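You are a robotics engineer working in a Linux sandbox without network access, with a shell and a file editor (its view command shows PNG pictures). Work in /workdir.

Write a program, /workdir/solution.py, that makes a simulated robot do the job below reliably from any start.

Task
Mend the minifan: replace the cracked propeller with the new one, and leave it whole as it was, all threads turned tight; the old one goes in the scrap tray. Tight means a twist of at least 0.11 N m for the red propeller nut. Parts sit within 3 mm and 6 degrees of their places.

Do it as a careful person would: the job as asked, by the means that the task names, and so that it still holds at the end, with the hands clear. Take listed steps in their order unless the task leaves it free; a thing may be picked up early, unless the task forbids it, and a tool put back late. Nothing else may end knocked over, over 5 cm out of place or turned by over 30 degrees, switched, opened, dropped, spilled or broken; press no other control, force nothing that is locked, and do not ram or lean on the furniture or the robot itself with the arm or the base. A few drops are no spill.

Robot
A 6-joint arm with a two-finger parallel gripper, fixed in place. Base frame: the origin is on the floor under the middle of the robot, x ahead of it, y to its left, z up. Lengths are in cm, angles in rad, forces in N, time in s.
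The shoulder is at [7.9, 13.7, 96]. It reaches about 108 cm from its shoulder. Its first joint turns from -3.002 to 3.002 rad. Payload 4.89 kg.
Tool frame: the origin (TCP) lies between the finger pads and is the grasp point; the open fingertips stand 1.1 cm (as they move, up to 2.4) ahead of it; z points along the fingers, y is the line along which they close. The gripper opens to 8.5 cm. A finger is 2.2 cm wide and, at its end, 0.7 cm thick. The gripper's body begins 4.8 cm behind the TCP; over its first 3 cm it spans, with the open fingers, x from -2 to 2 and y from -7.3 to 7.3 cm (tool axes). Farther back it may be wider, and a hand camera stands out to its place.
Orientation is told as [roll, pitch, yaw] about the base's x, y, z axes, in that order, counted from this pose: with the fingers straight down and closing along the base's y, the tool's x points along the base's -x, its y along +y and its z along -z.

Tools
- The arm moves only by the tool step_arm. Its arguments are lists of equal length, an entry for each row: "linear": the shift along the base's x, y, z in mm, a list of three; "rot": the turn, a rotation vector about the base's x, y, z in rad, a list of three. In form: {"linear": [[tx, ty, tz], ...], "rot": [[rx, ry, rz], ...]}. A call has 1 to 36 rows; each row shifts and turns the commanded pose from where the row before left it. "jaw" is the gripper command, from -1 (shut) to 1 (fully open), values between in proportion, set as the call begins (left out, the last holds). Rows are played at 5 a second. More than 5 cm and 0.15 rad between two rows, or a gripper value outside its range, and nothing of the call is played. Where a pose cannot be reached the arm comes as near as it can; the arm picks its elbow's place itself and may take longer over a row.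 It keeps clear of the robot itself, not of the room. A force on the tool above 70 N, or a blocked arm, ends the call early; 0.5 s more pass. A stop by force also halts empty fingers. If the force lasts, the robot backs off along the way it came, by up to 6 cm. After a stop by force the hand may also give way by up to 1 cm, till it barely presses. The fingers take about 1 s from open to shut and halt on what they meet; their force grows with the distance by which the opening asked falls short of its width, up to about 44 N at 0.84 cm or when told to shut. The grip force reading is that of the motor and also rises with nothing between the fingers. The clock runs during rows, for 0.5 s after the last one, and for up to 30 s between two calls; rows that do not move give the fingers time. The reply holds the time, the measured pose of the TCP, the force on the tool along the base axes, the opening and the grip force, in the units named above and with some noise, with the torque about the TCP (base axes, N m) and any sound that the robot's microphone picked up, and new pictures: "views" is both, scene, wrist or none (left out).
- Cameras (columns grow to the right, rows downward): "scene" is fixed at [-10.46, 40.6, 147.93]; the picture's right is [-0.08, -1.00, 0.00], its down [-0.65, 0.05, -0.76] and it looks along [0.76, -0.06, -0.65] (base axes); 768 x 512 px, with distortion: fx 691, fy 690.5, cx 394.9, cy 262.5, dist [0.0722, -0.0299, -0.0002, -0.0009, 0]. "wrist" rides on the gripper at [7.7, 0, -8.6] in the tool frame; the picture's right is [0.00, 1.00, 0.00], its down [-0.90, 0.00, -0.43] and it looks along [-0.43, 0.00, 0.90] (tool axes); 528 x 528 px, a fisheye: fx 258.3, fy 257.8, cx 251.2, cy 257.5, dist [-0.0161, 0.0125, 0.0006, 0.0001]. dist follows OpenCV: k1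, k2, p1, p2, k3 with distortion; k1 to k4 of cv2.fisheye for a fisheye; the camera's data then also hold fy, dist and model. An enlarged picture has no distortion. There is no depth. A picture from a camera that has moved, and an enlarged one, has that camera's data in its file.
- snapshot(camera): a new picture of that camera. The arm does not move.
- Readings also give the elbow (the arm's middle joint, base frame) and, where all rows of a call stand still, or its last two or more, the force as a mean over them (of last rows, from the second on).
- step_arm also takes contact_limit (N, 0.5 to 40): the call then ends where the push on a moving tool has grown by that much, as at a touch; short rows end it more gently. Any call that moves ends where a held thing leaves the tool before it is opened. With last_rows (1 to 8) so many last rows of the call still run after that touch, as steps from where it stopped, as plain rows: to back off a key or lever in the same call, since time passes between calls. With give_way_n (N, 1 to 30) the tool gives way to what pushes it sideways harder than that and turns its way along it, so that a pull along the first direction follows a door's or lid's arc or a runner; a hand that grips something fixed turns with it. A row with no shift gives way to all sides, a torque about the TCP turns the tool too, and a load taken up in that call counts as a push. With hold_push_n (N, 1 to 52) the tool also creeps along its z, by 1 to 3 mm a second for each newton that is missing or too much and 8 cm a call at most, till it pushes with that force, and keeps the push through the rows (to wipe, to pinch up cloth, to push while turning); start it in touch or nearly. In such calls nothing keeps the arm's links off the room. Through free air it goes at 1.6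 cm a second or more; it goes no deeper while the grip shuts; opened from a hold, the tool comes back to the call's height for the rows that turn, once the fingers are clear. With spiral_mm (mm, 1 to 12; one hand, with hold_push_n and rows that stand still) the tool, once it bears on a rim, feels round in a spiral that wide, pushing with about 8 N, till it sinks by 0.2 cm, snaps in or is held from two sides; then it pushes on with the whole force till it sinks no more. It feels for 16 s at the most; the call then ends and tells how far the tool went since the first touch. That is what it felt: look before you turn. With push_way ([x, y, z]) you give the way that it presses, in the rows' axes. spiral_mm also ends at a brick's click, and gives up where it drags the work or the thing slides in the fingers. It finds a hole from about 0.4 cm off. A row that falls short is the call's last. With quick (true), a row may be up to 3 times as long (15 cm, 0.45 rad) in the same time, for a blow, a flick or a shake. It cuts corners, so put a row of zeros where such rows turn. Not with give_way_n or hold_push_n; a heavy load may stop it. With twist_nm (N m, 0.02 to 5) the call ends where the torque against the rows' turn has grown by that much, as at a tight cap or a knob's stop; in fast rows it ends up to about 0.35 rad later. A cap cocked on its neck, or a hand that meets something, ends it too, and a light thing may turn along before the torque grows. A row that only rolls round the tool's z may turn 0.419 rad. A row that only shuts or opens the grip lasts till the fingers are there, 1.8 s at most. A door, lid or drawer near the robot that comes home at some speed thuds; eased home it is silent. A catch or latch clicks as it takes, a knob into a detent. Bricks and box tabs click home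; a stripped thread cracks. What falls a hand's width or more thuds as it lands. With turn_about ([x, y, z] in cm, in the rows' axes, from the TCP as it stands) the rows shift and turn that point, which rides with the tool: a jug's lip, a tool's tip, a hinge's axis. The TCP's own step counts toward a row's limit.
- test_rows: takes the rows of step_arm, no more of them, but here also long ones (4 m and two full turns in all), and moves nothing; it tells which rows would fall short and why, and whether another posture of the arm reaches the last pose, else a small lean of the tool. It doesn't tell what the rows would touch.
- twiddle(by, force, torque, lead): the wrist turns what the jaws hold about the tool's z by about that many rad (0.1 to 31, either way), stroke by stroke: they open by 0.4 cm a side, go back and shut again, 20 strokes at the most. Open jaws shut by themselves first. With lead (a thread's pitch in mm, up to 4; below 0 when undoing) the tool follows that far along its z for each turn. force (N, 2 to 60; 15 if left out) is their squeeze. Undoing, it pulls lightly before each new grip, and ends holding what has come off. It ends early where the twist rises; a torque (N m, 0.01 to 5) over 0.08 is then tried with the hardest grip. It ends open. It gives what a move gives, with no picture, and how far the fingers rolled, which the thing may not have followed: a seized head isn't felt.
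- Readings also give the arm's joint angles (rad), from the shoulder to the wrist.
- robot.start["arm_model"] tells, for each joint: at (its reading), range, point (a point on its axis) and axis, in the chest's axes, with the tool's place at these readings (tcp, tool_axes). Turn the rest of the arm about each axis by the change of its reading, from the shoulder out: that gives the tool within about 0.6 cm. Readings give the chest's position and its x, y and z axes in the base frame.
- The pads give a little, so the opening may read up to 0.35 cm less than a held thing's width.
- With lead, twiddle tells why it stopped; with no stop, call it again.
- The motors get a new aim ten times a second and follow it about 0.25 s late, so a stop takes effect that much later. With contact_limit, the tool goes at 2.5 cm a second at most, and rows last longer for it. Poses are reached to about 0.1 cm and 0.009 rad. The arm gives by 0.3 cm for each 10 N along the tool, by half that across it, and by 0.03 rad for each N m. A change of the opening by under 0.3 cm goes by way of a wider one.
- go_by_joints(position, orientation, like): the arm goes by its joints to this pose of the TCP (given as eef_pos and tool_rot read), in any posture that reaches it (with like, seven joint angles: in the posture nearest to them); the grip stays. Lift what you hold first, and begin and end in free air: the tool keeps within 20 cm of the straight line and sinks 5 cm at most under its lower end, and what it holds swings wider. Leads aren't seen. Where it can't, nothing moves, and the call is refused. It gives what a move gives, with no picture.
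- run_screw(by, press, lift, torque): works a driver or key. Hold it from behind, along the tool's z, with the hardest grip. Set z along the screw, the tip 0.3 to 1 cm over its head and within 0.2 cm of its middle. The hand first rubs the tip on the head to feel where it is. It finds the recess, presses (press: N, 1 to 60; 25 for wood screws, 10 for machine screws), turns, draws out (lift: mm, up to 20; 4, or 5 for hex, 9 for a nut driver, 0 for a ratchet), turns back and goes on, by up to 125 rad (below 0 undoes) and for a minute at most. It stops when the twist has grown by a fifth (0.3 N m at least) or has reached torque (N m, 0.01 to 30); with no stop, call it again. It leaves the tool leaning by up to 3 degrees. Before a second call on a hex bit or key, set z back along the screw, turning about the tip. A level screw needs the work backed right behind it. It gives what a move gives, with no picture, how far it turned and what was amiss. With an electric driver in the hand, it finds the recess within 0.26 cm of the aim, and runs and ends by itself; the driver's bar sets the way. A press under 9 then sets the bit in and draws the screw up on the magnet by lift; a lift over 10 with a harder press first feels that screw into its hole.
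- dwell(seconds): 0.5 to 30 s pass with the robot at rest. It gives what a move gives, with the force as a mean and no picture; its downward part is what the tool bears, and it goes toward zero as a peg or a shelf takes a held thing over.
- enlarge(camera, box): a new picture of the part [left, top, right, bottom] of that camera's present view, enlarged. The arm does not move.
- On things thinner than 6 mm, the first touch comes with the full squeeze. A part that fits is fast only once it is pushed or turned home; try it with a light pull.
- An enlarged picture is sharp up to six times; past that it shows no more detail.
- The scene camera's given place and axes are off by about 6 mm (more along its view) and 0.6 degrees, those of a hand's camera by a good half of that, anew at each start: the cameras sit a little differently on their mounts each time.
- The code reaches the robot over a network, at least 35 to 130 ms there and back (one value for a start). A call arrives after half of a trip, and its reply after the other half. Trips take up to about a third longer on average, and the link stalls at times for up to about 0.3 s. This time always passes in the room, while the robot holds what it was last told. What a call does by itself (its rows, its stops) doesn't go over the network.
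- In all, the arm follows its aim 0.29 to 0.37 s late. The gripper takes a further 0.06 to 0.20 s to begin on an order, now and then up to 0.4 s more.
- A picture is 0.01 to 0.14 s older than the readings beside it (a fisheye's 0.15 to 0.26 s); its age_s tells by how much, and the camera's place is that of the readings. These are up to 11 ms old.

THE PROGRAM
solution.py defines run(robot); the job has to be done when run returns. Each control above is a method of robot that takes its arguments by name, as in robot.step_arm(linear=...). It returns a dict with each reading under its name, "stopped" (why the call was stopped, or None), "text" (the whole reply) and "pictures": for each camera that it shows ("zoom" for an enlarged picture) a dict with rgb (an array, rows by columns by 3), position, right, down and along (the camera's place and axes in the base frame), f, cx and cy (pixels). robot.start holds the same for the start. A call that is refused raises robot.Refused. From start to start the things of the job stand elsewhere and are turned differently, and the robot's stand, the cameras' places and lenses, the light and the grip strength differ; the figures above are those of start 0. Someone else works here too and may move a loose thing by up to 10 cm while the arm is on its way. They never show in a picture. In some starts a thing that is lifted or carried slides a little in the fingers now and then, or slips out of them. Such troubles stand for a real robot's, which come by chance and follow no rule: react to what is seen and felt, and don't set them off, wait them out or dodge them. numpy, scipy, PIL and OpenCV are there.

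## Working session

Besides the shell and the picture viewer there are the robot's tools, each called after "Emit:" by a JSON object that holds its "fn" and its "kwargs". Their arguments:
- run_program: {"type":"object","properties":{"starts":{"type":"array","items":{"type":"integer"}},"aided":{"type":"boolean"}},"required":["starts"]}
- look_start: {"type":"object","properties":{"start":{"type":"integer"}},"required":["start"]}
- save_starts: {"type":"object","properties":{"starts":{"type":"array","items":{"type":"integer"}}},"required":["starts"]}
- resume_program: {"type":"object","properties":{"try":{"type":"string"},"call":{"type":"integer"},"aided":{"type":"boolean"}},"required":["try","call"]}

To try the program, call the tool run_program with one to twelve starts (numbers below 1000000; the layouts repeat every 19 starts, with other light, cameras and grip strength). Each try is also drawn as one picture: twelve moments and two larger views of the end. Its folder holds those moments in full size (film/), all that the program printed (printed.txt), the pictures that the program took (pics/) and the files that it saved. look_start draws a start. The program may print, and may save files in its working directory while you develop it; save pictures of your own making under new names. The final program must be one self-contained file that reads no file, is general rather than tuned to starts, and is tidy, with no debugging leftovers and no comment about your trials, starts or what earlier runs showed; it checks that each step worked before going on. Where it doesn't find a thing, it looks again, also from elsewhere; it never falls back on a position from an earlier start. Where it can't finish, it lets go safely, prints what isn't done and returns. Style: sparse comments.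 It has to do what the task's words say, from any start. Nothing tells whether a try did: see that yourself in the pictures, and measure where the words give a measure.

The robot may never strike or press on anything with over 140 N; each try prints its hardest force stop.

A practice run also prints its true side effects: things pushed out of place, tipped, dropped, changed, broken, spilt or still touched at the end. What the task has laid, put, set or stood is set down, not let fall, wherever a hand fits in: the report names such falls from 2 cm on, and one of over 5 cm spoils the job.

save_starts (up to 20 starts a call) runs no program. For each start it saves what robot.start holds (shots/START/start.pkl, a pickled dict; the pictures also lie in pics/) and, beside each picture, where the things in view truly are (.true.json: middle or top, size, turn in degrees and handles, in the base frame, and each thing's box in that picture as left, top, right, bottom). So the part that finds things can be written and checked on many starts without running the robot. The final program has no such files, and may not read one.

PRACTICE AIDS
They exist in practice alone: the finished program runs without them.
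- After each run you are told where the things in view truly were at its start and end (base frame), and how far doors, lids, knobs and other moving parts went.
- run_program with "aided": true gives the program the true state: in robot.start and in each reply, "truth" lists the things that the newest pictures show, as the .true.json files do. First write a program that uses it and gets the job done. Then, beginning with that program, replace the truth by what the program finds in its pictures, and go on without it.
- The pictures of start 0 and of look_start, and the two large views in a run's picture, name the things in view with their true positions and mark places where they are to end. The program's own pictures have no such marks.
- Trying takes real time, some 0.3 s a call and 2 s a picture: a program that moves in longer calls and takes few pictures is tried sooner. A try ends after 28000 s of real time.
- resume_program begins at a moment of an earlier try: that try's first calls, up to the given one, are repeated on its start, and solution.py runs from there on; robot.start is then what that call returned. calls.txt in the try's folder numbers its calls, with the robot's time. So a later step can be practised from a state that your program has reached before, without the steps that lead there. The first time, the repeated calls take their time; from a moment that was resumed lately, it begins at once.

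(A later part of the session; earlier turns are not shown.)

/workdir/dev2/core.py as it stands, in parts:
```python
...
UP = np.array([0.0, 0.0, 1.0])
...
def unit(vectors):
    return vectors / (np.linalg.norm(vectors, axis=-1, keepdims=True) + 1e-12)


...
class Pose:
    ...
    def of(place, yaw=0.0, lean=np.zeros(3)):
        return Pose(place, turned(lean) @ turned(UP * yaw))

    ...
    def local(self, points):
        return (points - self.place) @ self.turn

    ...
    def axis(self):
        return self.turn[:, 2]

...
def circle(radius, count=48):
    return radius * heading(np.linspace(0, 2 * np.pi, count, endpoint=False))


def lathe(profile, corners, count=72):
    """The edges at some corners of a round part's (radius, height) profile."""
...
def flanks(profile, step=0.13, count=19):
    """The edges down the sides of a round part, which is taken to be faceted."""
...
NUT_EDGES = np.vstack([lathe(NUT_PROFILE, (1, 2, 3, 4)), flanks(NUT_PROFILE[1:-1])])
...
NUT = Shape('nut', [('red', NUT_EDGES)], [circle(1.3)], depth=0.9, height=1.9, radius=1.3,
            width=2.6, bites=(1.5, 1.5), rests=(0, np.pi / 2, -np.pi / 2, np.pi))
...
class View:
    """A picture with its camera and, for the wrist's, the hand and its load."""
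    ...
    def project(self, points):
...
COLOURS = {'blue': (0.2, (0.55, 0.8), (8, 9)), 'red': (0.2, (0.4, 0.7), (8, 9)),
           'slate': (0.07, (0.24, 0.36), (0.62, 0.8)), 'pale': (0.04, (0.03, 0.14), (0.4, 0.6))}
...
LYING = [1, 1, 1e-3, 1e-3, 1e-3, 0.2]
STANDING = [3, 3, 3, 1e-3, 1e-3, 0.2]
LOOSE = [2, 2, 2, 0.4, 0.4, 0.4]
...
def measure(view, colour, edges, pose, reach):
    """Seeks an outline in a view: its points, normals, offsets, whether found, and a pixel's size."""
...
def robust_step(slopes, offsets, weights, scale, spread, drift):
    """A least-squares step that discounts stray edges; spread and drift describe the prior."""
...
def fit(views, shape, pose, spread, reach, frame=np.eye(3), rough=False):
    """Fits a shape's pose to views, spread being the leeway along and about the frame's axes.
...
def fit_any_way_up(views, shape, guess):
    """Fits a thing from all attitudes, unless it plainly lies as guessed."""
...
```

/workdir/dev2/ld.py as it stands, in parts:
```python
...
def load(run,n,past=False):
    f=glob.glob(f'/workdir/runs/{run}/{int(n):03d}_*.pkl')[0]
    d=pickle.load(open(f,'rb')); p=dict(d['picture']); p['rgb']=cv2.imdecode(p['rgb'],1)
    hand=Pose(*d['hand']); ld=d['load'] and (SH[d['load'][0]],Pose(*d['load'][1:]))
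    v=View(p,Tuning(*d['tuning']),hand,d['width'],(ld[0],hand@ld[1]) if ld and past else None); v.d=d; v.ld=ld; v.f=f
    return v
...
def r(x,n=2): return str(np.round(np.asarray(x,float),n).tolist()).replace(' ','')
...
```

View /tmp/m1.png

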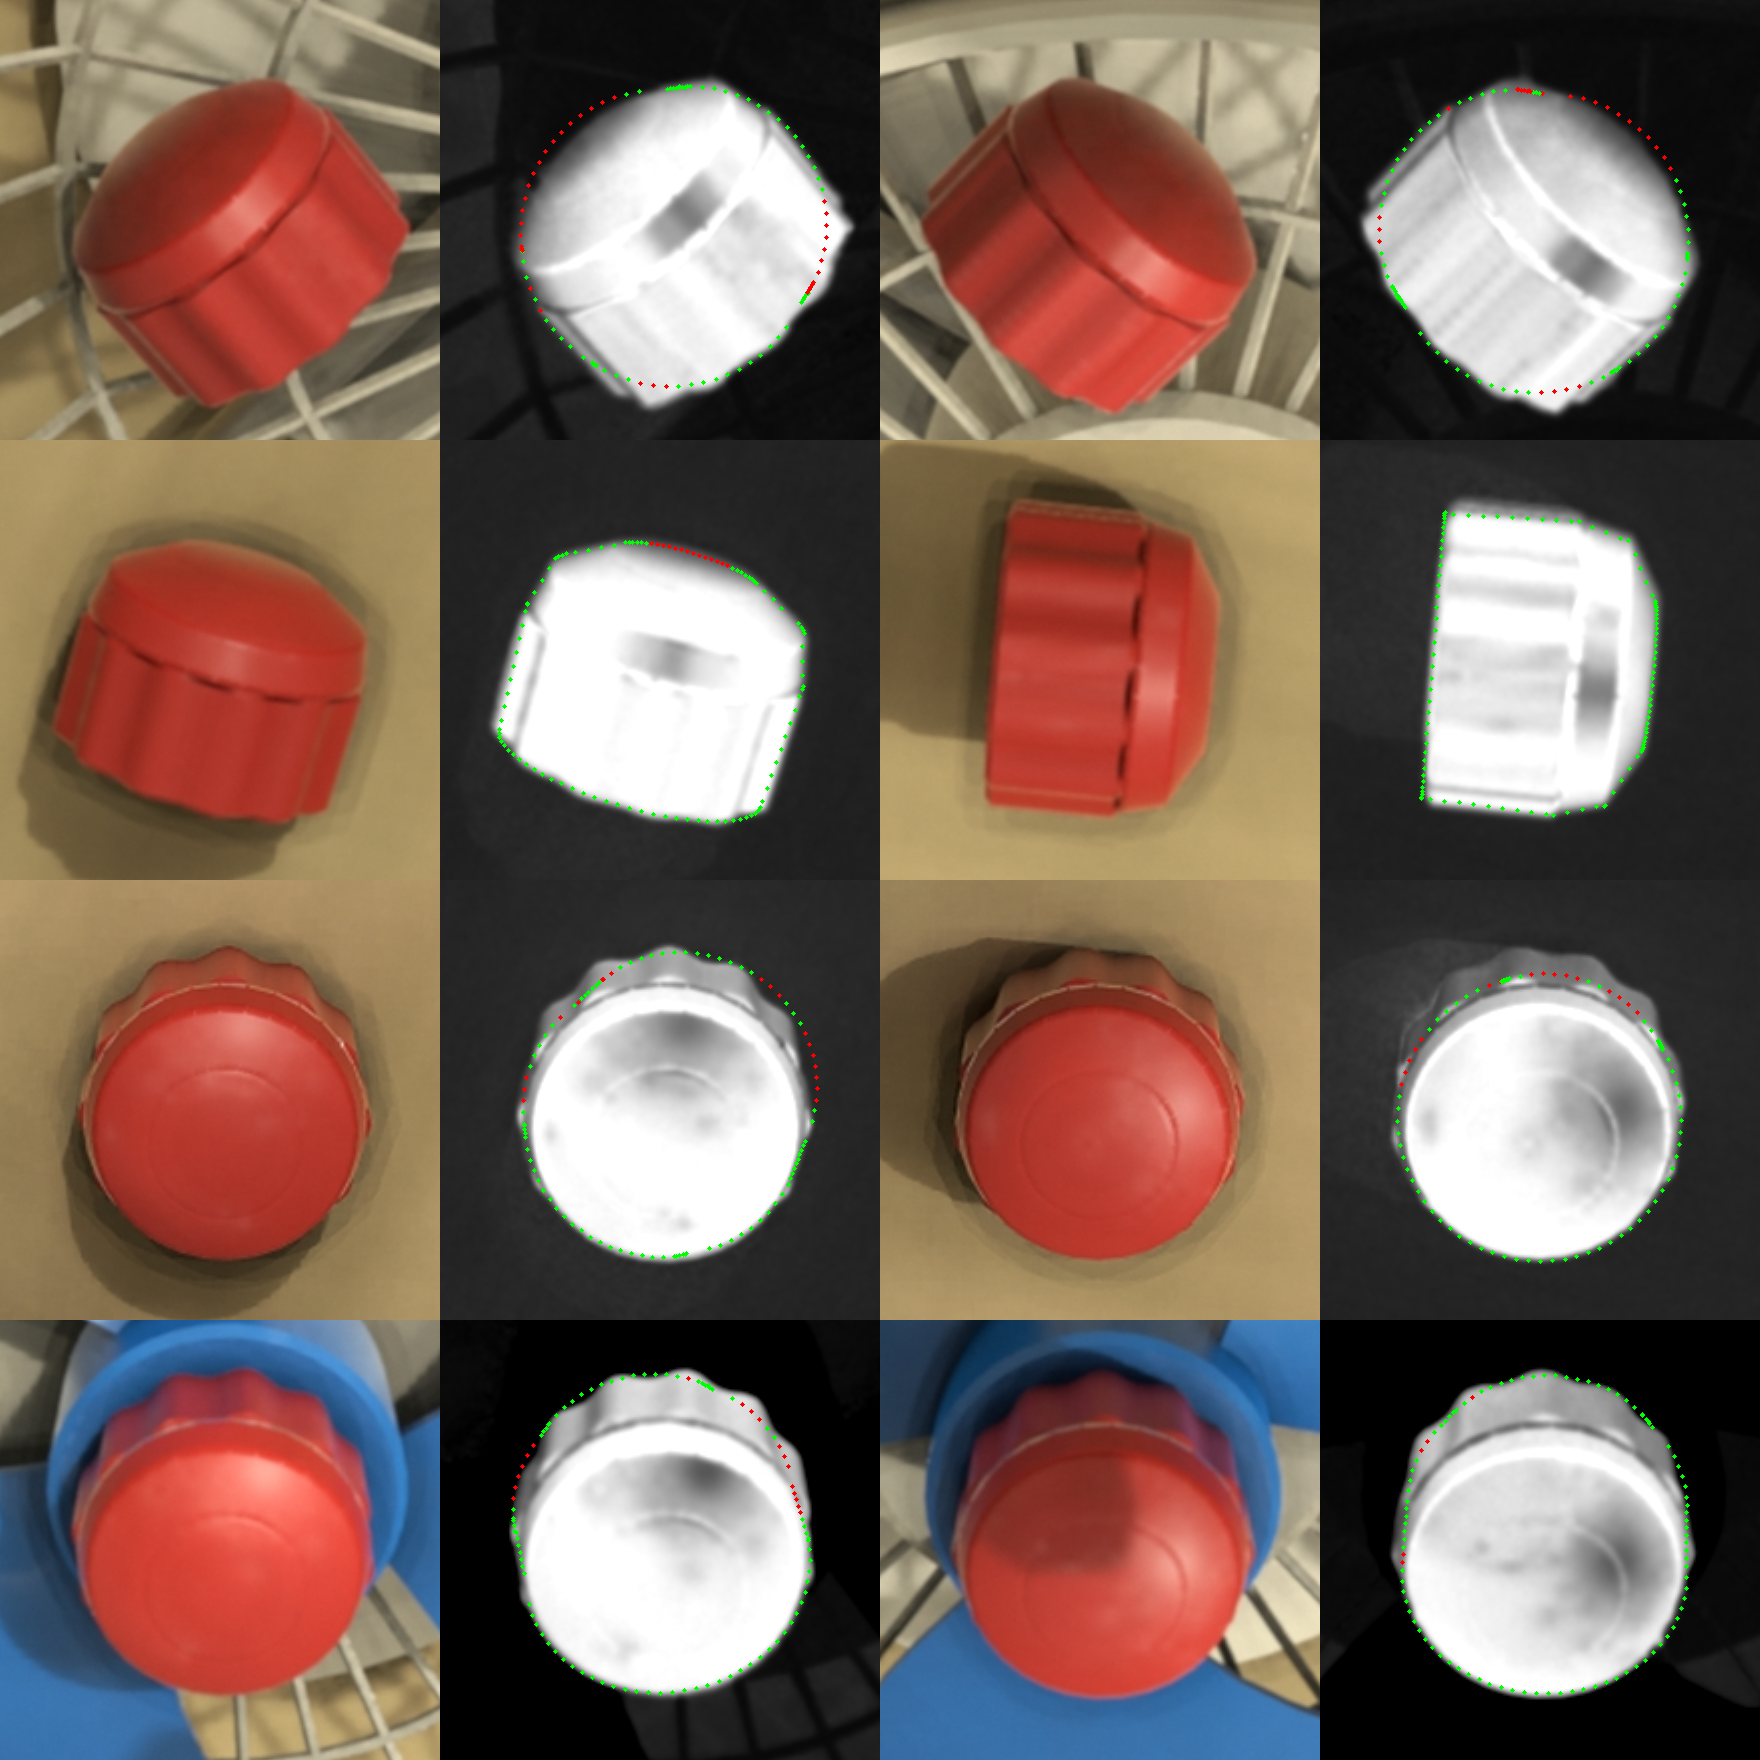

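```bash
cd /workdir/dev2; cat > u16.py <<'E'
from ld import *
import core,sys
T=[('020_start9',g,[61.3,62.3,81.2],[-.82,-.57,0]) for g in ((13,14),(19,20),(25,26),(31,32),(37,38),(43,44),(4,5))]
T+=[('019_start9',(39,40),[60.9,63,81.2],[-.92,-.39,0]),('018_start9',(8,9),[72.6,42.4,74.2],[-.85,.53,0]),('018_start9',(13,14),[72.6,42.4,74.2],[-.85,.53,0]),('018_start9',(22,23),[72.6,42.6,74.2],[-.92,-.38,0]),('018_start9',(31,32),[73.6,42.5,73.85],[0,0,1]),('016_start6',(31,32),[74.18,40.84,73.85],[0,0,1]),('016_start11',(15,16),[83.45,39,74.25],[0,0,1]),('016_start9',(33,34),[61.85,67.55,84.05],[0,0,1])]
old=View.tint
def mk(f):
    def tint(self,colour): return f(self) if colour=='red' else old(self,colour)
    return tint
V={'a':lambda s:np.minimum(0.2-4*s.straw,1),'b':lambda s:np.minimum(0.25-6*s.straw,1),'c':lambda s:np.tanh(0.25-6*s.straw)}
View.tint=mk(V[sys.argv[1]])
rows=[]
for run,g,c,a in T:
    vs=[load(run,n) for n in g]; t=time.time()
    p,q=fit_any_way_up(vs,NUT,Pose(np.array(c)+[.3,-.2,1.2]))
    print(run,g,'err',r(p(-UP*.95)-c),'angle %.0f'%np.degrees(np.arccos(np.clip(p.axis@unit(np.array(a,float)),-1,1))),'q %.2f'%q,'%.1fs'%(time.time()-t))
    if (run,g) not in [('020_start9',(13,14)),('018_start9',(8,9)),('016_start6',(31,32)),('016_start9',(33,34))]: continue
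    ims=[]
    for v in vs:
        s=2; m=v.project(np.array(c,float)); h=110
        x0,y0=int(m[0]-h),int(m[1]-h)
        M=np.float32([[s,0,-x0*s],[0,s,-y0*s]])
        t=cv2.warpAffine(np.uint8(np.clip(v.tint('red'),0,1)*255),M,(2*h*s,2*h*s)); t=cv2.cvtColor(t,cv2.COLOR_GRAY2BGR)
        pts,nr,off,found,px=measure(v,'red',NUT_EDGES,p,0.15)
        for (x,y),f,o in zip(v.project(pts),found,off): cv2.circle(t,(int((x-x0)*s),int((y-y0)*s)),2,(0,255,0) if f and abs(o)<.07+px else (0,0,255),-1)
        ims+=[t]
    rows.append(np.vstack(ims))
cv2.imwrite('/tmp/m1.png',np.hstack(rows))
E
python u16.py a & python u16.py c > /tmp/c.txt; wait; cat /tmp/c.txt; python u16.py b
```

```text
020_start9 (13, 14) err [0.19,0.23,0.18] angle 176 q 0.93 1.9s
020_start9 (19, 20) err [-0.03,0.03,0.17] angle 3 q 0.91 1.8s
020_start9 (25, 26) err [0.21,0.21,0.23] angle 178 q 0.92 1.5s
020_start9 (31, 32) err [0.04,0.08,0.18] angle 6 q 0.92 1.8s
020_start9 (37, 38) err [-0.03,0.04,0.22] angle 2 q 0.89 1.7s
020_start9 (43, 44) err [0.18,0.2,0.26] angle 177 q 0.91 1.7s
020_start9 (4, 5) err [0.21,0.19,0.17] angle 179 q 0.78 1.3s
019_start9 (39, 40) err [-0.03,0.05,0.14] angle 2 q 0.99 1.5s
018_start9 (8, 9) err [-0.01,-0.03,0.28] angle 3 q 0.99 1.8s
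018_start9 (13, 14) err [0.01,-0.01,0.21] angle 0 q 0.96 1.8s
018_start9 (22, 23) err [-0.0,0.03,0.16] angle 4 q 0.96 1.8s
018_start9 (31, 32) err [-0.03,-0.01,0.36] angle 8 q 0.88 0.0s
016_start6 (31, 32) err [0.04,0.02,0.33] angle 6 q 0.97 0.0s
016_start11 (15, 16) err [-0.0,-0.01,0.16] angle 5 q 0.93 0.0s
016_start9 (33, 34) err [-0.03,-0.0,0.21] angle 10 q 0.88 0.1s
020_start9 (13, 14) err [-0.05,0.02,0.23] angle 3 q 0.95 1.8s
020_start9 (19, 20) err [-0.04,0.01,0.22] angle 4 q 0.96 1.8s
020_start9 (25, 26) err [-0.03,0.02,0.2] angle 4 q 0.93 1.9s
020_start9 (31, 32) err [-0.0,0.03,0.16] angle 4 q 0.91 2.0s
020_start9 (37, 38) err [-0.03,0.02,0.23] angle 2 q 0.95 1.9s
020_start9 (43, 44) err [-0.07,0.01,0.27] angle 3 q 0.95 1.9s
020_start9 (4, 5) err [-0.02,-0.01,0.18] angle 5 q 0.70 2.0s
019_start9 (39, 40) err [-0.05,0.04,0.19] angle 2 q 0.97 1.8s
018_start9 (8, 9) err [-0.02,-0.03,0.25] angle 3 q 0.97 1.9s
018_start9 (13, 14) err [-0.0,-0.02,0.23] angle 1 q 0.97 1.7s
018_start9 (22, 23) err [-0.07,0.01,0.21] angle 1 q 0.94 1.8s
018_start9 (31, 32) err [-0.01,-0.03,0.31] angle 6 q 0.90 0.0s
016_start6 (31, 32) err [0.03,0.02,0.35] angle 6 q 0.97 0.0s
016_start11 (15, 16) err [-0.0,-0.02,0.17] angle 5 q 0.93 0.0s
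016_start9 (33, 34) err [-0.04,-0.01,0.24] angle 11 q 0.86 1.7s
020_start9 (13, 14) err [-0.05,0.04,0.21] angle 3 q 0.94 1.4s
020_start9 (19, 20) err [-0.03,0.01,0.22] angle 3 q 0.97 1.9s
020_start9 (25, 26) err [-0.02,0.01,0.21] angle 3 q 0.94 1.9s
020_start9 (31, 32) err [0.01,0.07,0.17] angle 4 q 0.96 1.5s
020_start9 (37, 38) err [-0.03,0.03,0.22] angle 3 q 0.95 1.8s
020_start9 (43, 44) err [-0.05,0.01,0.26] angle 3 q 0.96 1.8s
020_start9 (4, 5) err [0.06,0.03,0.19] angle 4 q 0.79 1.9s
019_start9 (39, 40) err [-0.04,0.05,0.18] angle 2 q 0.97 1.8s
018_start9 (8, 9) err [-0.02,-0.03,0.29] angle 3 q 0.97 1.6s
018_start9 (13, 14) err [-0.0,-0.02,0.24] angle 1 q 0.97 1.8s
018_start9 (22, 23) err [-0.06,0.03,0.21] angle 1 q 0.94 1.8s
018_start9 (31, 32) err [-0.01,-0.02,0.32] angle 6 q 0.93 0.0s
016_start6 (31, 32) err [0.04,0.02,0.35] angle 6 q 0.97 0.0s
016_start11 (15, 16) err [-0.0,-0.02,0.18] angle 6 q 0.94 0.0s
016_start9 (33, 34) err [-0.03,-0.01,0.25] angle 10 q 0.80 1.4s
```

View /tmp/m1.png

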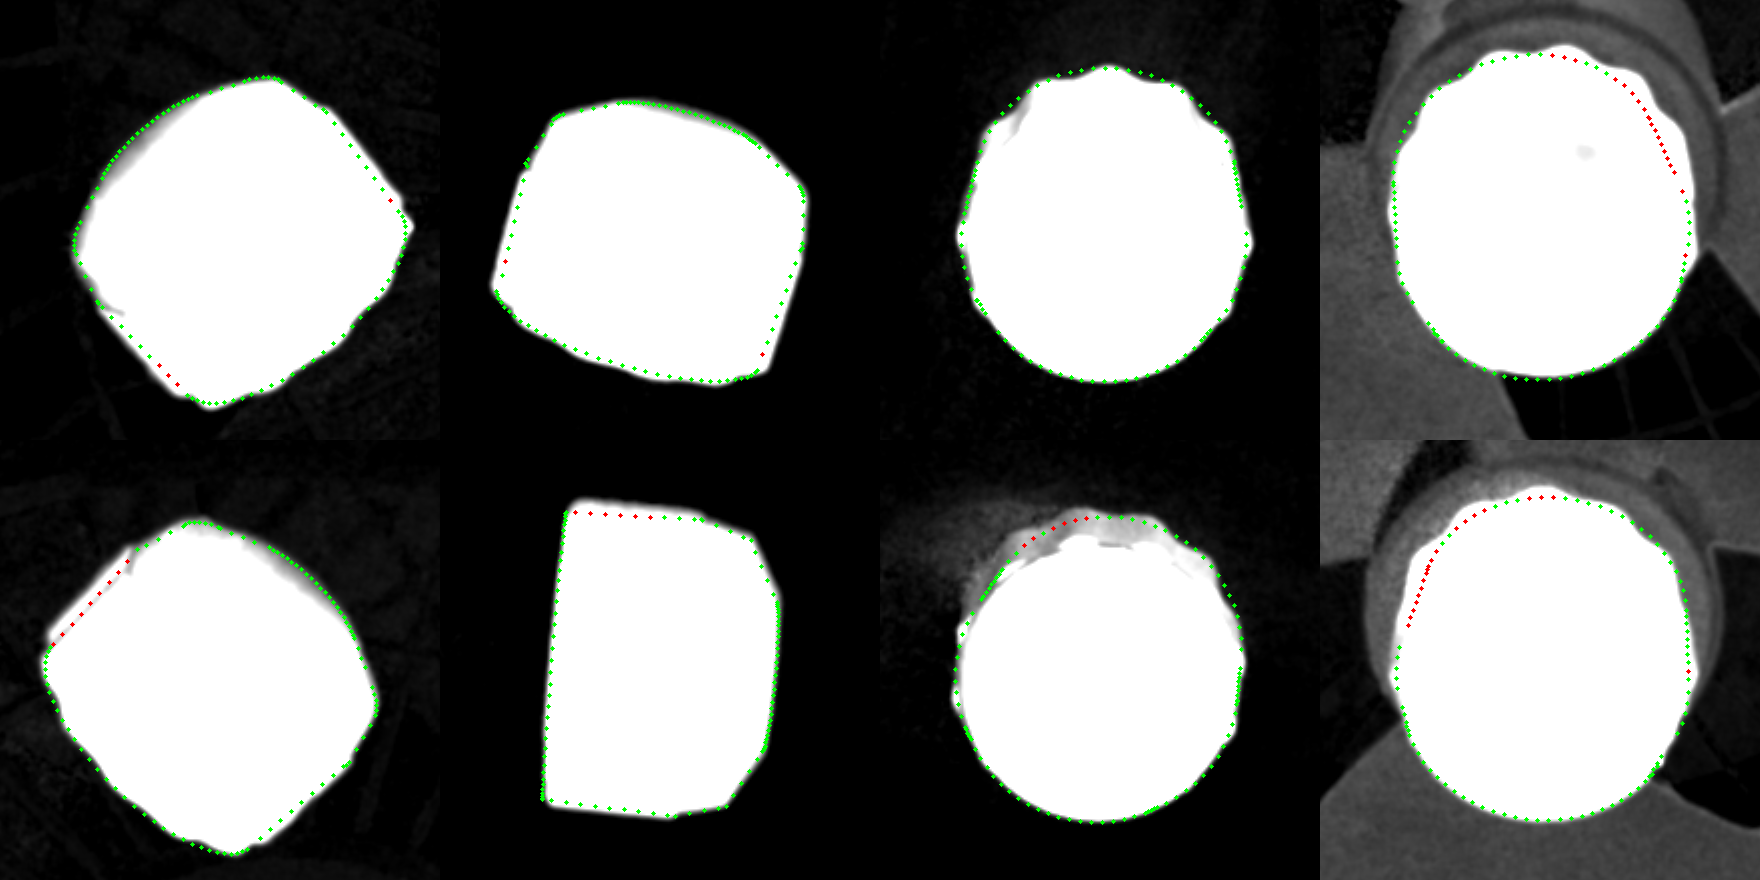

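```bash
cd /workdir/dev2; cat > u17.py <<'E'
from ld import *
import core,sys,os
from scipy.optimize import minimize
old=View.tint
View.tint=lambda s,c: np.tanh(0.25-6*s.straw) if c=='red' else old(s,c)
for f in sorted(glob.glob('/workdir/runs/01[0-6]_start*/0*_confirm-*.pkl')+glob.glob('/workdir/runs/01[0-6]_start*/0*_close*.pkl')):
    run,n=f.split('/')[-2],int(f.split('/')[-1][:3]); 
    d=pickle.load(open(f,'rb'))
    t=d['truth'].get('red propeller nut')
    if t: print(run,n,f.split('/')[-1],t['centre'],t['tilt'],t['foot_top_z'],r(d['hand'][0]))
E
python u17.py | head -80
python - <<'E'
import glob,cv2,numpy as np
for f in sorted(glob.glob('/workdir/shots/*/pics/*wrist.png'))[:19]:
    im=cv2.GaussianBlur(cv2.imread(f).astype(np.float32),(0,0),.8); b,g,r=cv2.split(im); s=(2*g-r-b)/(r+g+b+30)
    t=np.tanh(.25-6*s)[60:330,100:430]
    print(f.split('/')[3],np.round(np.percentile(t,[5,25,50,75,95,99,99.9]),2))
E
```

```text
011_start10 9 009_confirm-grasp.pkl [51.3, 78.1, 84.1] 0 [83.1, 85.0] [51.22,78.01,91.26]
011_start10 12 012_confirm-set_down.pkl [51.3, 78.1, 84.1] 0 [83.1, 85.0] [31.96,85.84,81.38]
011_start10 13 013_confirm-grasp.pkl [51.3, 78.1, 84.1] 0 [83.1, 85.0] [51.17,78.06,88.72]
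011_start10 17 017_confirm-set_down.pkl [63.4, 51.5, 73.8] 0 [72.9, 74.8] [63.48,51.52,78.66]
011_start10 20 020_confirm-grasp.pkl [63.4, 51.5, 73.8] 0 [72.9, 74.8] [51.0,78.19,87.56]
011_start10 22 022_confirm-scrap_old.pkl [63.4, 51.5, 73.8] 0 [72.9, 74.8] [80.29,50.29,91.15]
011_start10 24 024_confirm-set_down.pkl [63.4, 51.5, 73.8] 0 [72.9, 74.8] [77.51,48.88,80.17]
011_start10 26 026_confirm-grasp.pkl [63.4, 51.5, 73.8] 0 [72.9, 74.8] [64.45,63.05,79.62]
011_start10 33 033_confirm-grasp.pkl [63.4, 51.5, 73.8] 0 [72.9, 74.8] [63.35,51.26,78.95]
011_start10 37 037_confirm-grasp.pkl [51.1, 78.1, 84.6] 0 [83.6, 85.5] [51.18,78.1,89.26]
011_start10 42 042_confirm-grasp.pkl [51.1, 78.0, 84.1] 0 [83.1, 85.0] [32.1,85.74,81.32]
011_start3 9 009_confirm-grasp.pkl [58.3, 71.1, 84.1] 0 [83.1, 85.0] [58.2,71.07,91.21]
011_start3 12 012_confirm-set_down.pkl [58.3, 71.1, 84.1] 0 [83.1, 85.0] [38.85,81.26,81.3]
011_start3 13 013_confirm-grasp.pkl [58.3, 71.1, 84.1] 0 [83.1, 85.0] [58.42,70.87,89.04]
011_start3 17 017_confirm-set_down.pkl [71.2, 60.3, 73.8] 0 [72.9, 74.8] [71.16,60.28,78.54]
011_start3 20 020_confirm-grasp.pkl [71.2, 60.3, 73.8] 0 [72.9, 74.8] [58.15,70.94,87.83]
011_start3 22 022_confirm-scrap_old.pkl [71.2, 60.3, 73.8] 0 [72.9, 74.8] [85.93,41.56,90.76]
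011_start3 24 024_confirm-set_down.pkl [71.2, 60.3, 73.8] 0 [72.9, 74.8] [84.4,42.36,80.11]
011_start3 26 026_confirm-grasp.pkl [71.2, 60.3, 73.8] 0 [72.9, 74.8] [68.87,50.48,79.65]
011_start3 32 032_confirm-grasp.pkl [71.2, 60.3, 73.8] 0 [72.9, 74.8] [66.84,52.61,79.66]
011_start3 39 039_confirm-grasp.pkl [71.2, 60.3, 73.8] 0 [72.9, 74.8] [71.17,60.05,78.49]
011_start3 43 043_confirm-grasp.pkl [58.2, 70.9, 84.6] 0 [83.6, 85.5] [58.23,71.03,89.32]
011_start3 48 048_confirm-grasp.pkl [58.3, 70.8, 84.1] 0 [83.1, 85.0] [39.11,81.19,81.25]
012_start4 9 009_confirm-grasp.pkl [54.8, 53.4, 84.1] 0 [83.1, 85.0] [54.78,53.47,91.09]
012_start4 12 012_confirm-set_down.pkl [54.8, 53.4, 84.1] 0 [83.1, 85.0] [38.84,69.96,81.28]
012_start4 13 013_confirm-grasp.pkl [54.8, 53.4, 84.1] 0 [83.1, 85.0] [54.84,53.47,88.81]
012_start4 17 017_confirm-set_down.pkl [67.5, 27.9, 73.8] 0 [72.9, 74.8] [67.55,27.96,78.83]
012_start4 20 020_confirm-grasp.pkl [67.5, 27.9, 73.8] 0 [72.9, 74.8] [54.76,53.36,87.64]
012_start4 22 022_confirm-scrap_old.pkl [67.5, 27.9, 73.8] 0 [72.9, 74.8] [84.88,24.76,91.27]
012_start4 24 024_confirm-set_down.pkl [67.5, 27.9, 73.8] 0 [72.9, 74.8] [80.54,24.53,80.07]
012_start4 26 026_confirm-grasp.pkl [67.5, 27.9, 73.8] 0 [72.9, 74.8] [71.08,39.25,80.02]
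012_start4 32 032_confirm-grasp.pkl [67.5, 27.9, 73.8] 0 [72.9, 74.8] [65.45,44.4,79.9]
012_start4 43 043_confirm-grasp.pkl [67.5, 27.9, 73.8] 0 [72.9, 74.8] [67.36,27.91,78.59]
012_start4 47 047_confirm-grasp.pkl [54.9, 53.4, 84.6] 0 [83.6, 85.5] [54.92,53.38,89.36]
012_start4 53 053_confirm-grasp.pkl [55.2, 53.5, 84.1] 0 [83.2, 85.1] [55.26,53.69,88.69]
012_start4 58 058_confirm-grasp.pkl [55.2, 53.6, 84.1] 0 [83.1, 85.0] [38.98,69.81,81.09]
013_start5 9 009_confirm-grasp.pkl [51.3, 64.0, 84.1] 0 [83.1, 85.0] [51.29,63.93,91.24]
013_start5 11 011_confirm-set_down.pkl [51.3, 64.0, 84.1] 0 [83.1, 85.0] [31.42,76.3,81.41]
013_start5 12 012_confirm-grasp.pkl [51.3, 64.0, 84.1] 0 [83.1, 85.0] [51.31,64.06,88.95]
013_start5 14 014_confirm-set_down.pkl [68.0, 53.3, 73.8] 0 [72.9, 74.8] [68.11,53.29,78.68]
013_start5 17 017_confirm-grasp.pkl [68.0, 53.3, 73.8] 0 [72.9, 74.8] [51.2,63.95,87.51]
013_start5 18 018_confirm-scrap_old.pkl [68.0, 53.3, 73.8] 0 [72.9, 74.8] [81.42,35.73,91.2]
013_start5 20 020_confirm-set_down.pkl [68.0, 53.3, 73.8] 0 [72.9, 74.8] [77.25,35.02,80.18]
013_start5 22 022_confirm-grasp.pkl [68.0, 53.3, 73.8] 0 [72.9, 74.8] [60.6,41.26,79.85]
013_start5 25 025_close_views-inspect.pkl [68.0, 53.3, 73.8] 0 [72.9, 74.8] [51.28,64.07,91.32]
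013_start5 26 026_close_views-inspect.pkl [68.0, 53.3, 73.8] 0 [72.9, 74.8] [51.27,64.07,91.33]
013_start5 28 028_confirm-grasp.pkl [68.0, 53.3, 73.8] 0 [72.9, 74.8] [68.19,53.15,78.58]
013_start5 31 031_confirm-start_nut.pkl [51.2, 64.0, 84.6] 0 [83.6, 85.5] [51.16,64.19,89.26]
013_start5 32 032_confirm-grasp.pkl [51.2, 64.0, 84.6] 0 [83.6, 85.5] [51.16,63.76,89.37]
013_start5 33 033_close_views-inspect.pkl [51.3, 64.0, 84.1] 0 [83.1, 85.0] [51.15,64.01,91.25]
013_start5 34 034_close_views-inspect.pkl [51.3, 64.0, 84.1] 0 [83.1, 85.0] [51.33,64.06,91.25]
013_start5 36 036_confirm-grasp.pkl [51.3, 64.0, 84.1] 0 [83.1, 85.0] [31.35,76.46,81.03]
013_start5 39 039_close_views-inspect.pkl [51.3, 64.0, 84.1] 0 [83.1, 85.0] [36.16,73.8,91.33]
013_start5 40 040_close_views-inspect.pkl [51.3, 64.0, 84.1] 0 [83.1, 85.0] [36.32,73.86,91.35]
013_start5 41 041_confirm-grasp.pkl [51.3, 64.0, 84.1] 0 [83.1, 85.0] [36.27,74.02,81.23]
013_start5 44 044_close_views-inspect.pkl [51.3, 64.0, 84.1] 0 [83.1, 85.0] [51.31,63.97,93.18]
013_start5 45 045_close_views-inspect.pkl [51.3, 64.0, 84.1] 0 [83.1, 85.0] [51.3,64.06,93.15]
014_start5 1 001_confirm-grasp.pkl [51.3, 64.0, 84.1] 0 [83.1, 85.0] [51.28,63.92,91.25]
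014_start5 4 004_close_views-inspect.pkl [51.3, 64.0, 84.1] 0 [83.1, 85.0] [50.48,65.13,94.05]
014_start5 5 005_close_views-inspect.pkl [51.3, 64.0, 84.1] 0 [83.1, 85.0] [50.5,65.0,93.84]
014_start5 6 006_confirm-grasp.pkl [51.3, 64.0, 84.1] 0 [83.1, 85.0] [50.65,65.07,91.4]
015_start5 1 001_confirm-grasp.pkl [51.3, 64.0, 84.1] 0 [83.1, 85.0] [51.29,63.92,91.26]
015_start5 4 004_close_views-inspect.pkl [51.3, 64.0, 84.1] 0 [83.1, 85.0] [50.51,65.13,94.07]
015_start5 5 005_close_views-inspect.pkl [51.3, 64.0, 84.1] 0 [83.1, 85.0] [50.54,65.02,93.85]
015_start5 6 006_confirm-grasp.pkl [51.3, 64.0, 84.1] 0 [83.1, 85.0] [50.33,65.45,91.52]
015_start5 8 008_confirm-set_down.pkl [51.3, 64.0, 84.1] 0 [83.1, 85.0] [31.44,76.49,81.33]
015_start5 9 009_confirm-grasp.pkl [51.3, 64.0, 84.1] 0 [83.1, 85.0] [31.6,76.4,81.33]
015_start5 12 012_close_views-inspect.pkl [51.3, 64.0, 84.1] 0 [83.1, 85.0] [63.8,45.47,91.28]
015_start5 13 013_close_views-inspect.pkl [51.3, 64.0, 84.1] 0 [83.1, 85.0] [63.88,45.54,91.23]
015_start5 14 014_close_views-inspect.pkl [51.3, 64.0, 84.1] 0 [83.1, 85.0] [59.03,36.82,91.17]
015_start5 15 015_close_views-inspect.pkl [51.3, 64.0, 84.1] 0 [83.1, 85.0] [59.04,36.78,91.21]
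015_start5 17 017_close_views-inspect.pkl [51.3, 64.0, 84.1] 0 [83.1, 85.0] [45.53,75.22,92.17]
015_start5 18 018_close_views-inspect.pkl [51.3, 64.0, 84.1] 0 [83.1, 85.0] [45.51,75.15,92.19]
015_start5 19 019_confirm-grasp.pkl [51.3, 64.0, 84.1] 0 [83.1, 85.0] [44.15,76.62,85.99]
015_start5 21 021_confirm-set_down.pkl [51.3, 64.0, 84.1] 0 [83.1, 85.0] [34.24,79.77,81.21]
015_start5 22 022_confirm-grasp.pkl [51.3, 64.0, 84.1] 0 [83.1, 85.0] [34.97,81.42,81.22]
015_start5 25 025_close_views-inspect.pkl [51.3, 64.0, 84.1] 0 [83.1, 85.0] [36.99,74.51,91.4]
015_start5 26 026_close_views-inspect.pkl [51.3, 64.0, 84.1] 0 [83.1, 85.0] [37.01,74.62,91.27]
015_start5 27 027_confirm-grasp.pkl [51.3, 64.0, 84.1] 0 [83.1, 85.0] [37.07,74.77,81.27]
015_start5 30 030_close_views-inspect.pkl [51.3, 64.0, 84.1] 0 [83.1, 85.0] [41.55,72.52,91.76]
0 [0.   0.07 0.1  0.16 0.21 0.26 0.44]
1 [-0.08  0.02  0.04  0.08  0.18  0.21  0.29]
10 [0.01 0.06 0.08 0.12 0.22 0.25 0.28]
11 [-0.06 -0.01  0.02  0.09  0.15  0.17  0.2 ]
12 [-0.    0.05  0.09  0.13  0.23  0.32  0.45]
13 [-0.12 -0.01  0.02  0.07  0.15  0.18  0.24]
14 [-0.09 -0.02  0.01  0.07  0.17  0.2   0.33]
15 [-0.04  0.03  0.06  0.11  0.2   0.23  0.36]
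16 [-0.23 -0.03  0.    0.04  0.14  0.17  0.21]
17 [-0.06  0.01  0.04  0.07  0.18  0.21  0.34]
18 [-0.03  0.02  0.05  0.08  0.18  0.21  0.25]
2 [-0.06  0.02  0.06  0.09  0.23  0.26  0.28]
3 [0.03 0.08 0.11 0.15 0.23 0.36 0.51]
4 [-0.03  0.03  0.06  0.1   0.17  0.21  0.26]
5 [0.02 0.08 0.1  0.13 0.24 0.27 0.32]
6 [-0.04 -0.    0.06  0.11  0.19  0.24  0.43]
7 [0.09 0.15 0.17 0.2  0.29 0.32 0.36]
8 [0.   0.05 0.08 0.11 0.22 0.25 0.28]
9 [-0.08 -0.02  0.01  0.05  0.11  0.15  0.24]Exception ignored on flushing sys.stdout:
BrokenPipeError: [Errno 32] Broken pipe
```

```bash
cd /workdir/dev2; cat > u18.py <<'E'
from ld import *
import core
old=View.tint
cache={}
def tint(s,c):
    if c!='red': return old(s,c)
    if not hasattr(s,'_t'): s._t=np.tanh(0.25-6*s.straw)
    return s._t
View.tint=tint
COLOURS['red']=(0.2,(0.5,0.8),(8,9))
G=[('011_start10',(13,),[51.3,78.1,85]),('011_start10',(17,),[63.4,51.5,74.8]),('011_start10',(33,),[63.4,51.5,74.8]),('011_start3',(13,),[58.3,71.1,85]),('011_start3',(17,),[71.2,60.3,74.8]),('011_start3',(39,),[71.2,60.3,74.8]),('011_start3',(43,),[58.2,70.9,85.5]),
('012_start4',(13,),[54.8,53.4,85]),('012_start4',(17,),[67.5,27.9,74.8]),('012_start4',(43,),[67.5,27.9,74.8]),('012_start4',(47,),[54.9,53.4,85.5]),('013_start5',(12,),[51.3,64,85]),('013_start5',(14,),[68,53.3,74.8]),('013_start5',(28,),[68,53.3,74.8]),('013_start5',(31,32),[51.2,64,85.5]),('013_start5',(33,34),[51.3,64,85]),
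('018_start9',(31,32),[73.6,42.5,74.8]),('016_start6',(31,32),[74.18,40.84,74.8]),('016_start11',(15,16),[83.45,39,75.2]),('016_start9',(33,34),[61.85,67.55,85.0])]
G=[([load(run,n) for n in g],Pose(c),LYING) for run,g,c in G]
for run,g,c,a in [('018_start9',(8,9),[72.6,42.4,74.2],[-.85,.53,0]),('018_start9',(13,14),[72.6,42.4,74.2],[-.85,.53,0]),('018_start9',(22,23),[72.6,42.6,74.2],[-.92,-.38,0])]:
    a=unit(np.array(a,float)); G.append(([load(run,n) for n in g],Pose.of(np.array(c)+.95*a,0,np.cross(UP,a)*np.pi/2),LYING))
def prof(x): return [(0,x[6]),(x[0],x[6]),(x[1],x[2]),(x[3],x[4]),(x[5],x[7]),(0,x[7])]
def setp(x):
    P=prof(x); NUT.edges=[('red',np.vstack([lathe(P,(1,2,3,4)),flanks(P[1:-1])]))]
x=np.array([.67,1.17,-.28,1.3,-.72,1.25,0,-1.9])
for it in range(8):
    setp(x); A=[];b=[];qs=[]
    for k,(vs,p,sp) in enumerate(G):
        p2,q=fit(vs,NUT,p,sp,.6); qs.append(q)
        for v in vs:
            pts,nr,off,found,px=measure(v,'red',NUT.edges[0][1],p2,.15)
            l=p2.local(pts); n=nr@p2.turn; rr=np.hypot(l[:,0],l[:,1]); nrr=(n[:,0]*l[:,0]+n[:,1]*l[:,1])/rr; nz=n[:,2]
            P=np.array(prof(x))[1:5]
            s=np.interp(-l[:,2],-P[:,1],np.arange(4)); W=np.maximum(1-np.abs(s[:,None]-np.arange(4)),0)
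            J=np.zeros((len(s),8+2*len(G)))
            J[:,0]=W[:,0]*nrr; J[:,6]=W[:,0]*nz; J[:,1]=W[:,1]*nrr; J[:,2]=W[:,1]*nz; J[:,3]=W[:,2]*nrr; J[:,4]=W[:,2]*nz; J[:,5]=W[:,3]*nrr; J[:,7]=W[:,3]*nz
            J[:,8+2*k:10+2*k]=nr[:,:2]
            A.append(J[found]); b.append(off[found])
    A=np.vstack(A); b=np.hstack(b)
    st=robust_step(A,b,np.ones(len(b))/.05**2,.2,[.03]*8+[1]*(2*len(G)),np.zeros(A.shape[1]))
    print(r(x,3),'q %.3f min %.2f'%(np.mean(qs),min(qs)),'rms %.3f'%np.sqrt(np.mean(b**2))); x=x+st[:8]
setp(x)
for vs,p,sp in G:
    p2,q=fit(vs,NUT,p,sp,1.0); p3,q3=fit(vs,NUT,p,LOOSE,2.0); p4,q4=fit(vs,NUT,p,STANDING,.6)
    print(vs[0].f[14:40],r(p2.place-p.place),'%.2f'%q,'| loose',r(p3.place-p.place),'%.0f'%np.degrees(np.arccos(min(p3.axis@p.axis,1))),'%.2f'%q3,'| standing',r(p4.place-p.place),'%.2f'%q4)
E
python u18.py
```

```text
[0.67,1.17,-0.28,1.3,-0.72,1.25,0.0,-1.9] q 0.765 min 0.63 rms 0.065
[0.639,1.223,-0.216,1.361,-0.738,1.322,0.131,-1.783] q 0.990 min 0.94 rms 0.030
[0.608,1.219,-0.192,1.361,-0.753,1.325,0.181,-1.743] q 0.990 min 0.95 rms 0.030
[0.583,1.215,-0.179,1.361,-0.763,1.327,0.199,-1.73] q 0.991 min 0.95 rms 0.029
[0.565,1.214,-0.175,1.361,-0.761,1.326,0.204,-1.729] q 0.991 min 0.95 rms 0.029
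[0.549,1.214,-0.174,1.362,-0.76,1.325,0.207,-1.729] q 0.991 min 0.93 rms 0.029
[0.538,1.214,-0.172,1.362,-0.758,1.324,0.209,-1.729] q 0.989 min 0.92 rms 0.029
[0.528,1.213,-0.17,1.362,-0.757,1.325,0.21,-1.729] q 0.989 min 0.93 rms 0.029
011_start10/013_confirm-gr [-0.1,0.03,-0.0] 1.00 | loose [-0.06,0.07,-0.08] 0 1.00 | standing [-0.06,0.08,-0.09] 1.00
011_start10/017_confirm-se [-0.02,-0.02,-0.0] 0.99 | loose [0.02,0.04,-0.09] 1 0.99 | standing [0.01,0.0,-0.07] 1.00
011_start10/033_confirm-gr [-0.03,-0.02,-0.0] 1.00 | loose [0.05,0.04,-0.12] 2 0.99 | standing [0.01,0.0,-0.07] 1.00
011_start3/013_confirm-gra [0.0,-0.05,-0.0] 1.00 | loose [0.0,-0.03,-0.02] 1 1.00 | standing [0.01,-0.04,-0.02] 1.00
011_start3/017_confirm-set [-0.06,0.03,-0.0] 1.00 | loose [-0.07,0.09,-0.06] 1 0.99 | standing [-0.07,0.06,-0.05] 1.00
011_start3/039_confirm-gra [-0.08,0.05,-0.0] 1.00 | loose [-0.08,0.13,-0.07] 2 1.00 | standing [-0.08,0.07,-0.04] 1.00
011_start3/043_confirm-gra [0.0,0.01,0.0] 0.99 | loose [0.02,0.04,-0.01] 2 1.00 | standing [-0.0,0.0,0.01] 0.99
012_start4/013_confirm-gra [0.05,0.03,-0.0] 1.00 | loose [0.05,0.06,-0.01] 2 1.00 | standing [0.05,0.03,-0.0] 1.00
012_start4/017_confirm-set [0.0,-0.03,-0.0] 0.98 | loose [0.08,-0.04,-0.09] 1 0.99 | standing [0.06,-0.03,-0.08] 0.99
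012_start4/043_confirm-gra [0.02,-0.03,-0.0] 1.00 | loose [0.1,-0.04,-0.07] 2 1.00 | standing [0.04,-0.03,-0.03] 0.99
012_start4/047_confirm-gra [0.1,0.07,0.0] 1.00 | loose [0.11,0.11,-0.02] 2 1.00 | standing [0.08,0.06,0.02] 1.00
013_start5/012_confirm-gra [-0.02,-0.02,-0.0] 1.00 | loose [0.02,0.01,-0.06] 1 1.00 | standing [-0.0,-0.01,-0.03] 1.00
013_start5/014_confirm-set [-0.02,-0.07,-0.0] 0.99 | loose [-0.01,-0.06,-0.05] 1 0.99 | standing [0.01,-0.05,-0.05] 0.99
013_start5/028_confirm-gra [-0.0,-0.06,-0.0] 0.98 | loose [-0.06,-0.06,-0.01] 4 1.00 | standing [0.02,-0.04,-0.05] 0.98
013_start5/031_confirm-sta [0.05,0.0,-0.0] 0.98 | loose [0.05,0.01,-0.01] 1 0.99 | standing [0.05,0.0,-0.01] 0.99
013_start5/033_close_views [-0.01,0.0,0.0] 1.00 | loose [-0.03,0.03,0.04] 2 0.99 | standing [-0.02,-0.0,0.03] 1.00
018_start9/031_close_views [0.02,-0.0,0.0] 0.95 | loose [-0.04,-0.05,0.1] 3 0.97 | standing [0.01,-0.01,0.11] 0.96
016_start6/031_close_views [0.09,0.02,0.0] 0.93 | loose [0.01,0.01,0.13] 2 0.96 | standing [0.06,0.02,0.1] 0.93
016_start11/015_close_view [-0.0,-0.02,-0.0] 0.97 | loose [0.0,-0.05,-0.03] 2 0.98 | standing [0.01,-0.02,-0.05] 0.97
016_start9/033_close_views [-0.02,0.01,0.0] 1.00 | loose [-0.01,0.05,-0.0] 2 0.98 | standing [-0.03,0.0,0.01] 1.00
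018_start9/008_close_views [0.16,-0.09,0.0] 0.99 | loose [0.12,-0.11,0.18] 0 1.00 | standing [0.12,-0.11,0.18] 1.00
018_start9/013_close_views [0.17,-0.09,0.0] 1.00 | loose [0.16,-0.1,0.12] 0 1.00 | standing [0.15,-0.1,0.12] 1.00
018_start9/022_close_views [0.13,0.09,0.0] 1.00 | loose [0.09,0.08,0.14] 1 0.98 | standing [0.09,0.08,0.14] 0.99
```

```bash
cd /workdir; grep -h CAL runs/01[0-3]*/printed.txt; python - <<'E'
import sys; sys.path.insert(0,'/workdir/dev2')
from ld import *
v=load('013_start5',14)
for k,t in v.d['truth'].items(): print(t)
E
grep -h -A12 "start_nut" runs/016_start9/printed.txt | tail -30 | cut -c1-200
```

```text
    CAL [51.22,78.14,87.19] q 1.00 [0.001,0.031,-0.175,0.002,0.006,-0.003] [-0.21,0.48] ERR [-0.08,0.04,-0.01] truetilt 0
    CAL [58.29,71.05,87.21] q 1.00 [0.306,-0.106,0.043,-0.008,0.001,0.009] [-0.2,0.49] ERR [-0.01,-0.05,0.01] truetilt 0
    CAL [54.84,53.42,87.23] q 1.00 [0.204,-0.428,-0.234,-0.002,0.001,0.002] [-0.26,0.43] ERR [0.04,0.02,0.03] truetilt 0
    CAL [51.3,63.98,87.19] q 1.00 [-0.445,0.201,-0.008,0.003,-0.0,0.001] [-0.23,0.43] ERR [0.0,-0.02,-0.01] truetilt 0
{'name': 'new propeller', 'centre': [60.5, 42.0, 74.1], 'size': [12.7, 12.5, 2.4], 'yaw': 142.0, 'tilt': 0, 'foot_top_z': [72.9, 75.3]}
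{'name': 'red propeller nut', 'centre': [68.0, 53.3, 73.8], 'size': [2.6, 2.6, 1.9], 'yaw': -131.0, 'tilt': 0, 'foot_top_z': [72.9, 74.8]}
{'name': 'small wire guard', 'centre': [31.5, 76.5, 75.1], 'size': [17.0, 17.0, 4.4], 'yaw': -28.0, 'tilt': 0, 'foot_top_z': [72.9, 77.3]}
{'name': 'cracked propeller', 'centre': [51.2, 63.6, 81.9], 'size': [12.7, 12.5, 2.4], 'yaw': -45.0, 'tilt': 0, 'foot_top_z': [80.7, 83.1]}
{'name': 'scrap tray', 'centre': [77.4, 35.0, 74.0], 'size': [16.5, 19.0, 2.2], 'yaw': -45.0, 'tilt': 0, 'foot_top_z': [72.9, 75.1]}
{'name': 'repair board', 'centre': [54.8, 57.6, 72.4], 'size': [82.0, 25.0, 0.9], 'yaw': -45.0, 'tilt': 0, 'foot_top_z': [72.0, 72.9]}
{'name': 'right table drawer', 'centre': [67.9, 47.0, 61.1], 'handles': [[55.7, 34.8, 62.9]], 'moves': 'slides', 'axis': [-0.71, -0.71, 0.0], 'now': 0.0, 'shut_open': [0.0, 30.0]}
{'name': 'minifan leaflet', 'centre': [88.5, 55.2, 85.3], 'size': [42.0, 19.3, 26.5], 'yaw': -45.0, 'tilt': 0, 'foot_top_z': [72.0, 98.5]}
{'name': 'desk minifan', 'centre': [51.3, 64.0, 78.4], 'size': [20.8, 17.0, 11.1], 'yaw': -45.0, 'tilt': 0, 'foot_top_z': [72.9, 84.0]}
{'name': 'steel parts dish', 'centre': [57.3, 81.3, 73.3], 'size': [9.4, 9.2, 2.5], 'yaw': -45.0, 'tilt': 0, 'foot_top_z': [72.0, 74.5]}
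{'name': 'spinner nut', 'centre': [51.6, 89.8, 73.3], 'size': [4.1, 4.1, 2.7], 'yaw': -45.0, 'tilt': 0, 'foot_top_z': [72.0, 74.7]}
 272.6 grasp<fetch n1 j [75.45,41.87,75.65] y0.37 e[0.04,-0.03,-0.01] F[0.3,0.2,-0.5] T-0.02 w2.54  
 274.6 fetch<bring_to_fan n6  [75.34,42.01,91.52] y0.37 e[-0.08,0.12,0.22] F[-0.9,-0.5,-0.3] T0.00 w2.54  
 276.9 travel<bring_to_fan n8  [68.58,59.65,91.46] y0.60 e[-0.42,0.17,0.16] F[-0.7,-0.6,-0.6] T-0.02 w2.54  
  PIC 29 bring_to_fan<start_nut
    fit bring_to_fan<start_nut fan [61.62,67.57,84.0] moved [-0.21,0.02,0.0] tilt 0.0 q 0.80 
 282.1 travel<bring_to_fan n22  [61.9,67.36,91.4] y-2.76 e[0.1,-0.18,0.1] F[0.0,1.3,-0.3] T-0.02 w2.54  
 284.7 travel<bring_to_fan n4 c [61.95,67.57,88.02] y-2.76 e[0.15,0.03,0.07] F[0.5,-0.9,-0.4] T0.02 w2.54  
  PIC 30 check_slide<bring_to_fan
    SLIDE nut [-0.03,0.0,-0.85] tilt 0.3 was [-0.03,0.0,-0.85] true None None
 286.5 travel<bring_to_fan n4 c [61.95,67.57,88.02] y-2.76 e[0.15,0.03,0.07] F[0.3,-0.1,-1.0] T0.00 w2.54  
 290.4 lower<start_nut n25 c [61.81,67.46,86.49] y-2.76 e[0.01,-0.08,0.94] F[-0.7,0.5,-2.5] T-0.03 w2.54 row 17: the force on the tool 
 299.8 start_nut n40 ht [61.82,67.47,86.36] y-2.07 e[0.0,-0.06,-0.13] F[-1.0,-0.9,4.4] T-0.02 w2.54  
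 301.1 pull_is_resisted<start_nut n8 c [61.82,67.47,86.36] y-2.07 e[0.0,-0.06,-0.38] F[0.7,-0.8,0.6] T-0.06 w2.54 row 4: the force on the tool  
 302.0 pull_is_resisted<start_nut n1  [61.82,67.48,86.36] y-2.07 e[0.0,-0.05,0.22] F[-2.5,-3.6,6.0] T0.00 w2.54  
 303.7 release<start_nut n1 j [61.82,67.47,86.36] y-2.07 e[0.0,-0.06,0.22] F[0.5,0.5,0.3] T0.02 w4.23  
 305.2 release<start_nut n4  [61.68,67.7,89.17] y-2.07 e[-0.12,0.19,-0.04] F[0.1,-0.2,-0.6] T0.00 w4.23  
  PIC 31 confirm<start_nut
    fit confirm<start_nut nut [61.81,67.49,85.5] moved [-0.02,-0.07,0.0] tilt 0.0 q 0.94 
STATE 170 tighten_nut
 311.1 travel<grasp n24 cj [61.79,67.26,89.31] y0.72 e[-0.0,-0.16,-0.06] F[0.7,0.1,-0.2] T-0.01 w4.23  
  PIC 32 confirm<grasp
    fit confirm<grasp nut [61.8,67.51,85.5] moved [0.0,0.09,0.0] tilt 0.0 q 0.96 
 312.1 grasp<tighten_nut n1  [61.9,67.24,88.59] y0.72 e[0.1,-0.27,0.02] F[0.8,0.1,0.1] T0.00 w4.23  
 313.8 grasp<tighten_nut n5 c [61.79,67.36,86.45] y0.72 e[-0.01,-0.15,0.08] F[0.6,-0.3,-0.4] T0.00 w4.23  
 315.3 grasp<tighten_nut n1 j [61.78,67.4,86.42] y0.72 e[-0.02,-0.09,0.04] F[-1.2,1.1,-0.1] T-0.03 w2.57  
 316.6 regrip_nut<tighten_nut n1 j [61.77,67.38,86.39] y0.72 e[-0.02,-0.1,0.0] F[0.0,0.3,-0.4] T0.01 w4.17  
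 317.5 regrip_nut<tighten_nut n1  [61.68,67.45,85.98] y0.72 e[-0.13,-0.04,-0.04] F[-0.5,0.4,-0.2] T0.01 w4.17  
 319.8 roll_to<regrip_nut n8  [61.75,67.48,85.99] y-2.75 e[-0.04,-0.0,-0.02] F[0.5,-0.7,0.0] T0.01 w4.17  
 321.3 regrip_nut<tighten_nut n1 j [61.77,67.44,86.0] y-2.75 e[-0.02,-0.04,-0.01] F[-0.1,-0.2,0.3] T0.01 w2.63  
 328.9 tighten_nut n30 t [61.81,67.41,85.92] y-2.07 e[0.02,-0.07,0.0] F[-0.1,-0.3,-2.4] T0.07 w2.63  
```

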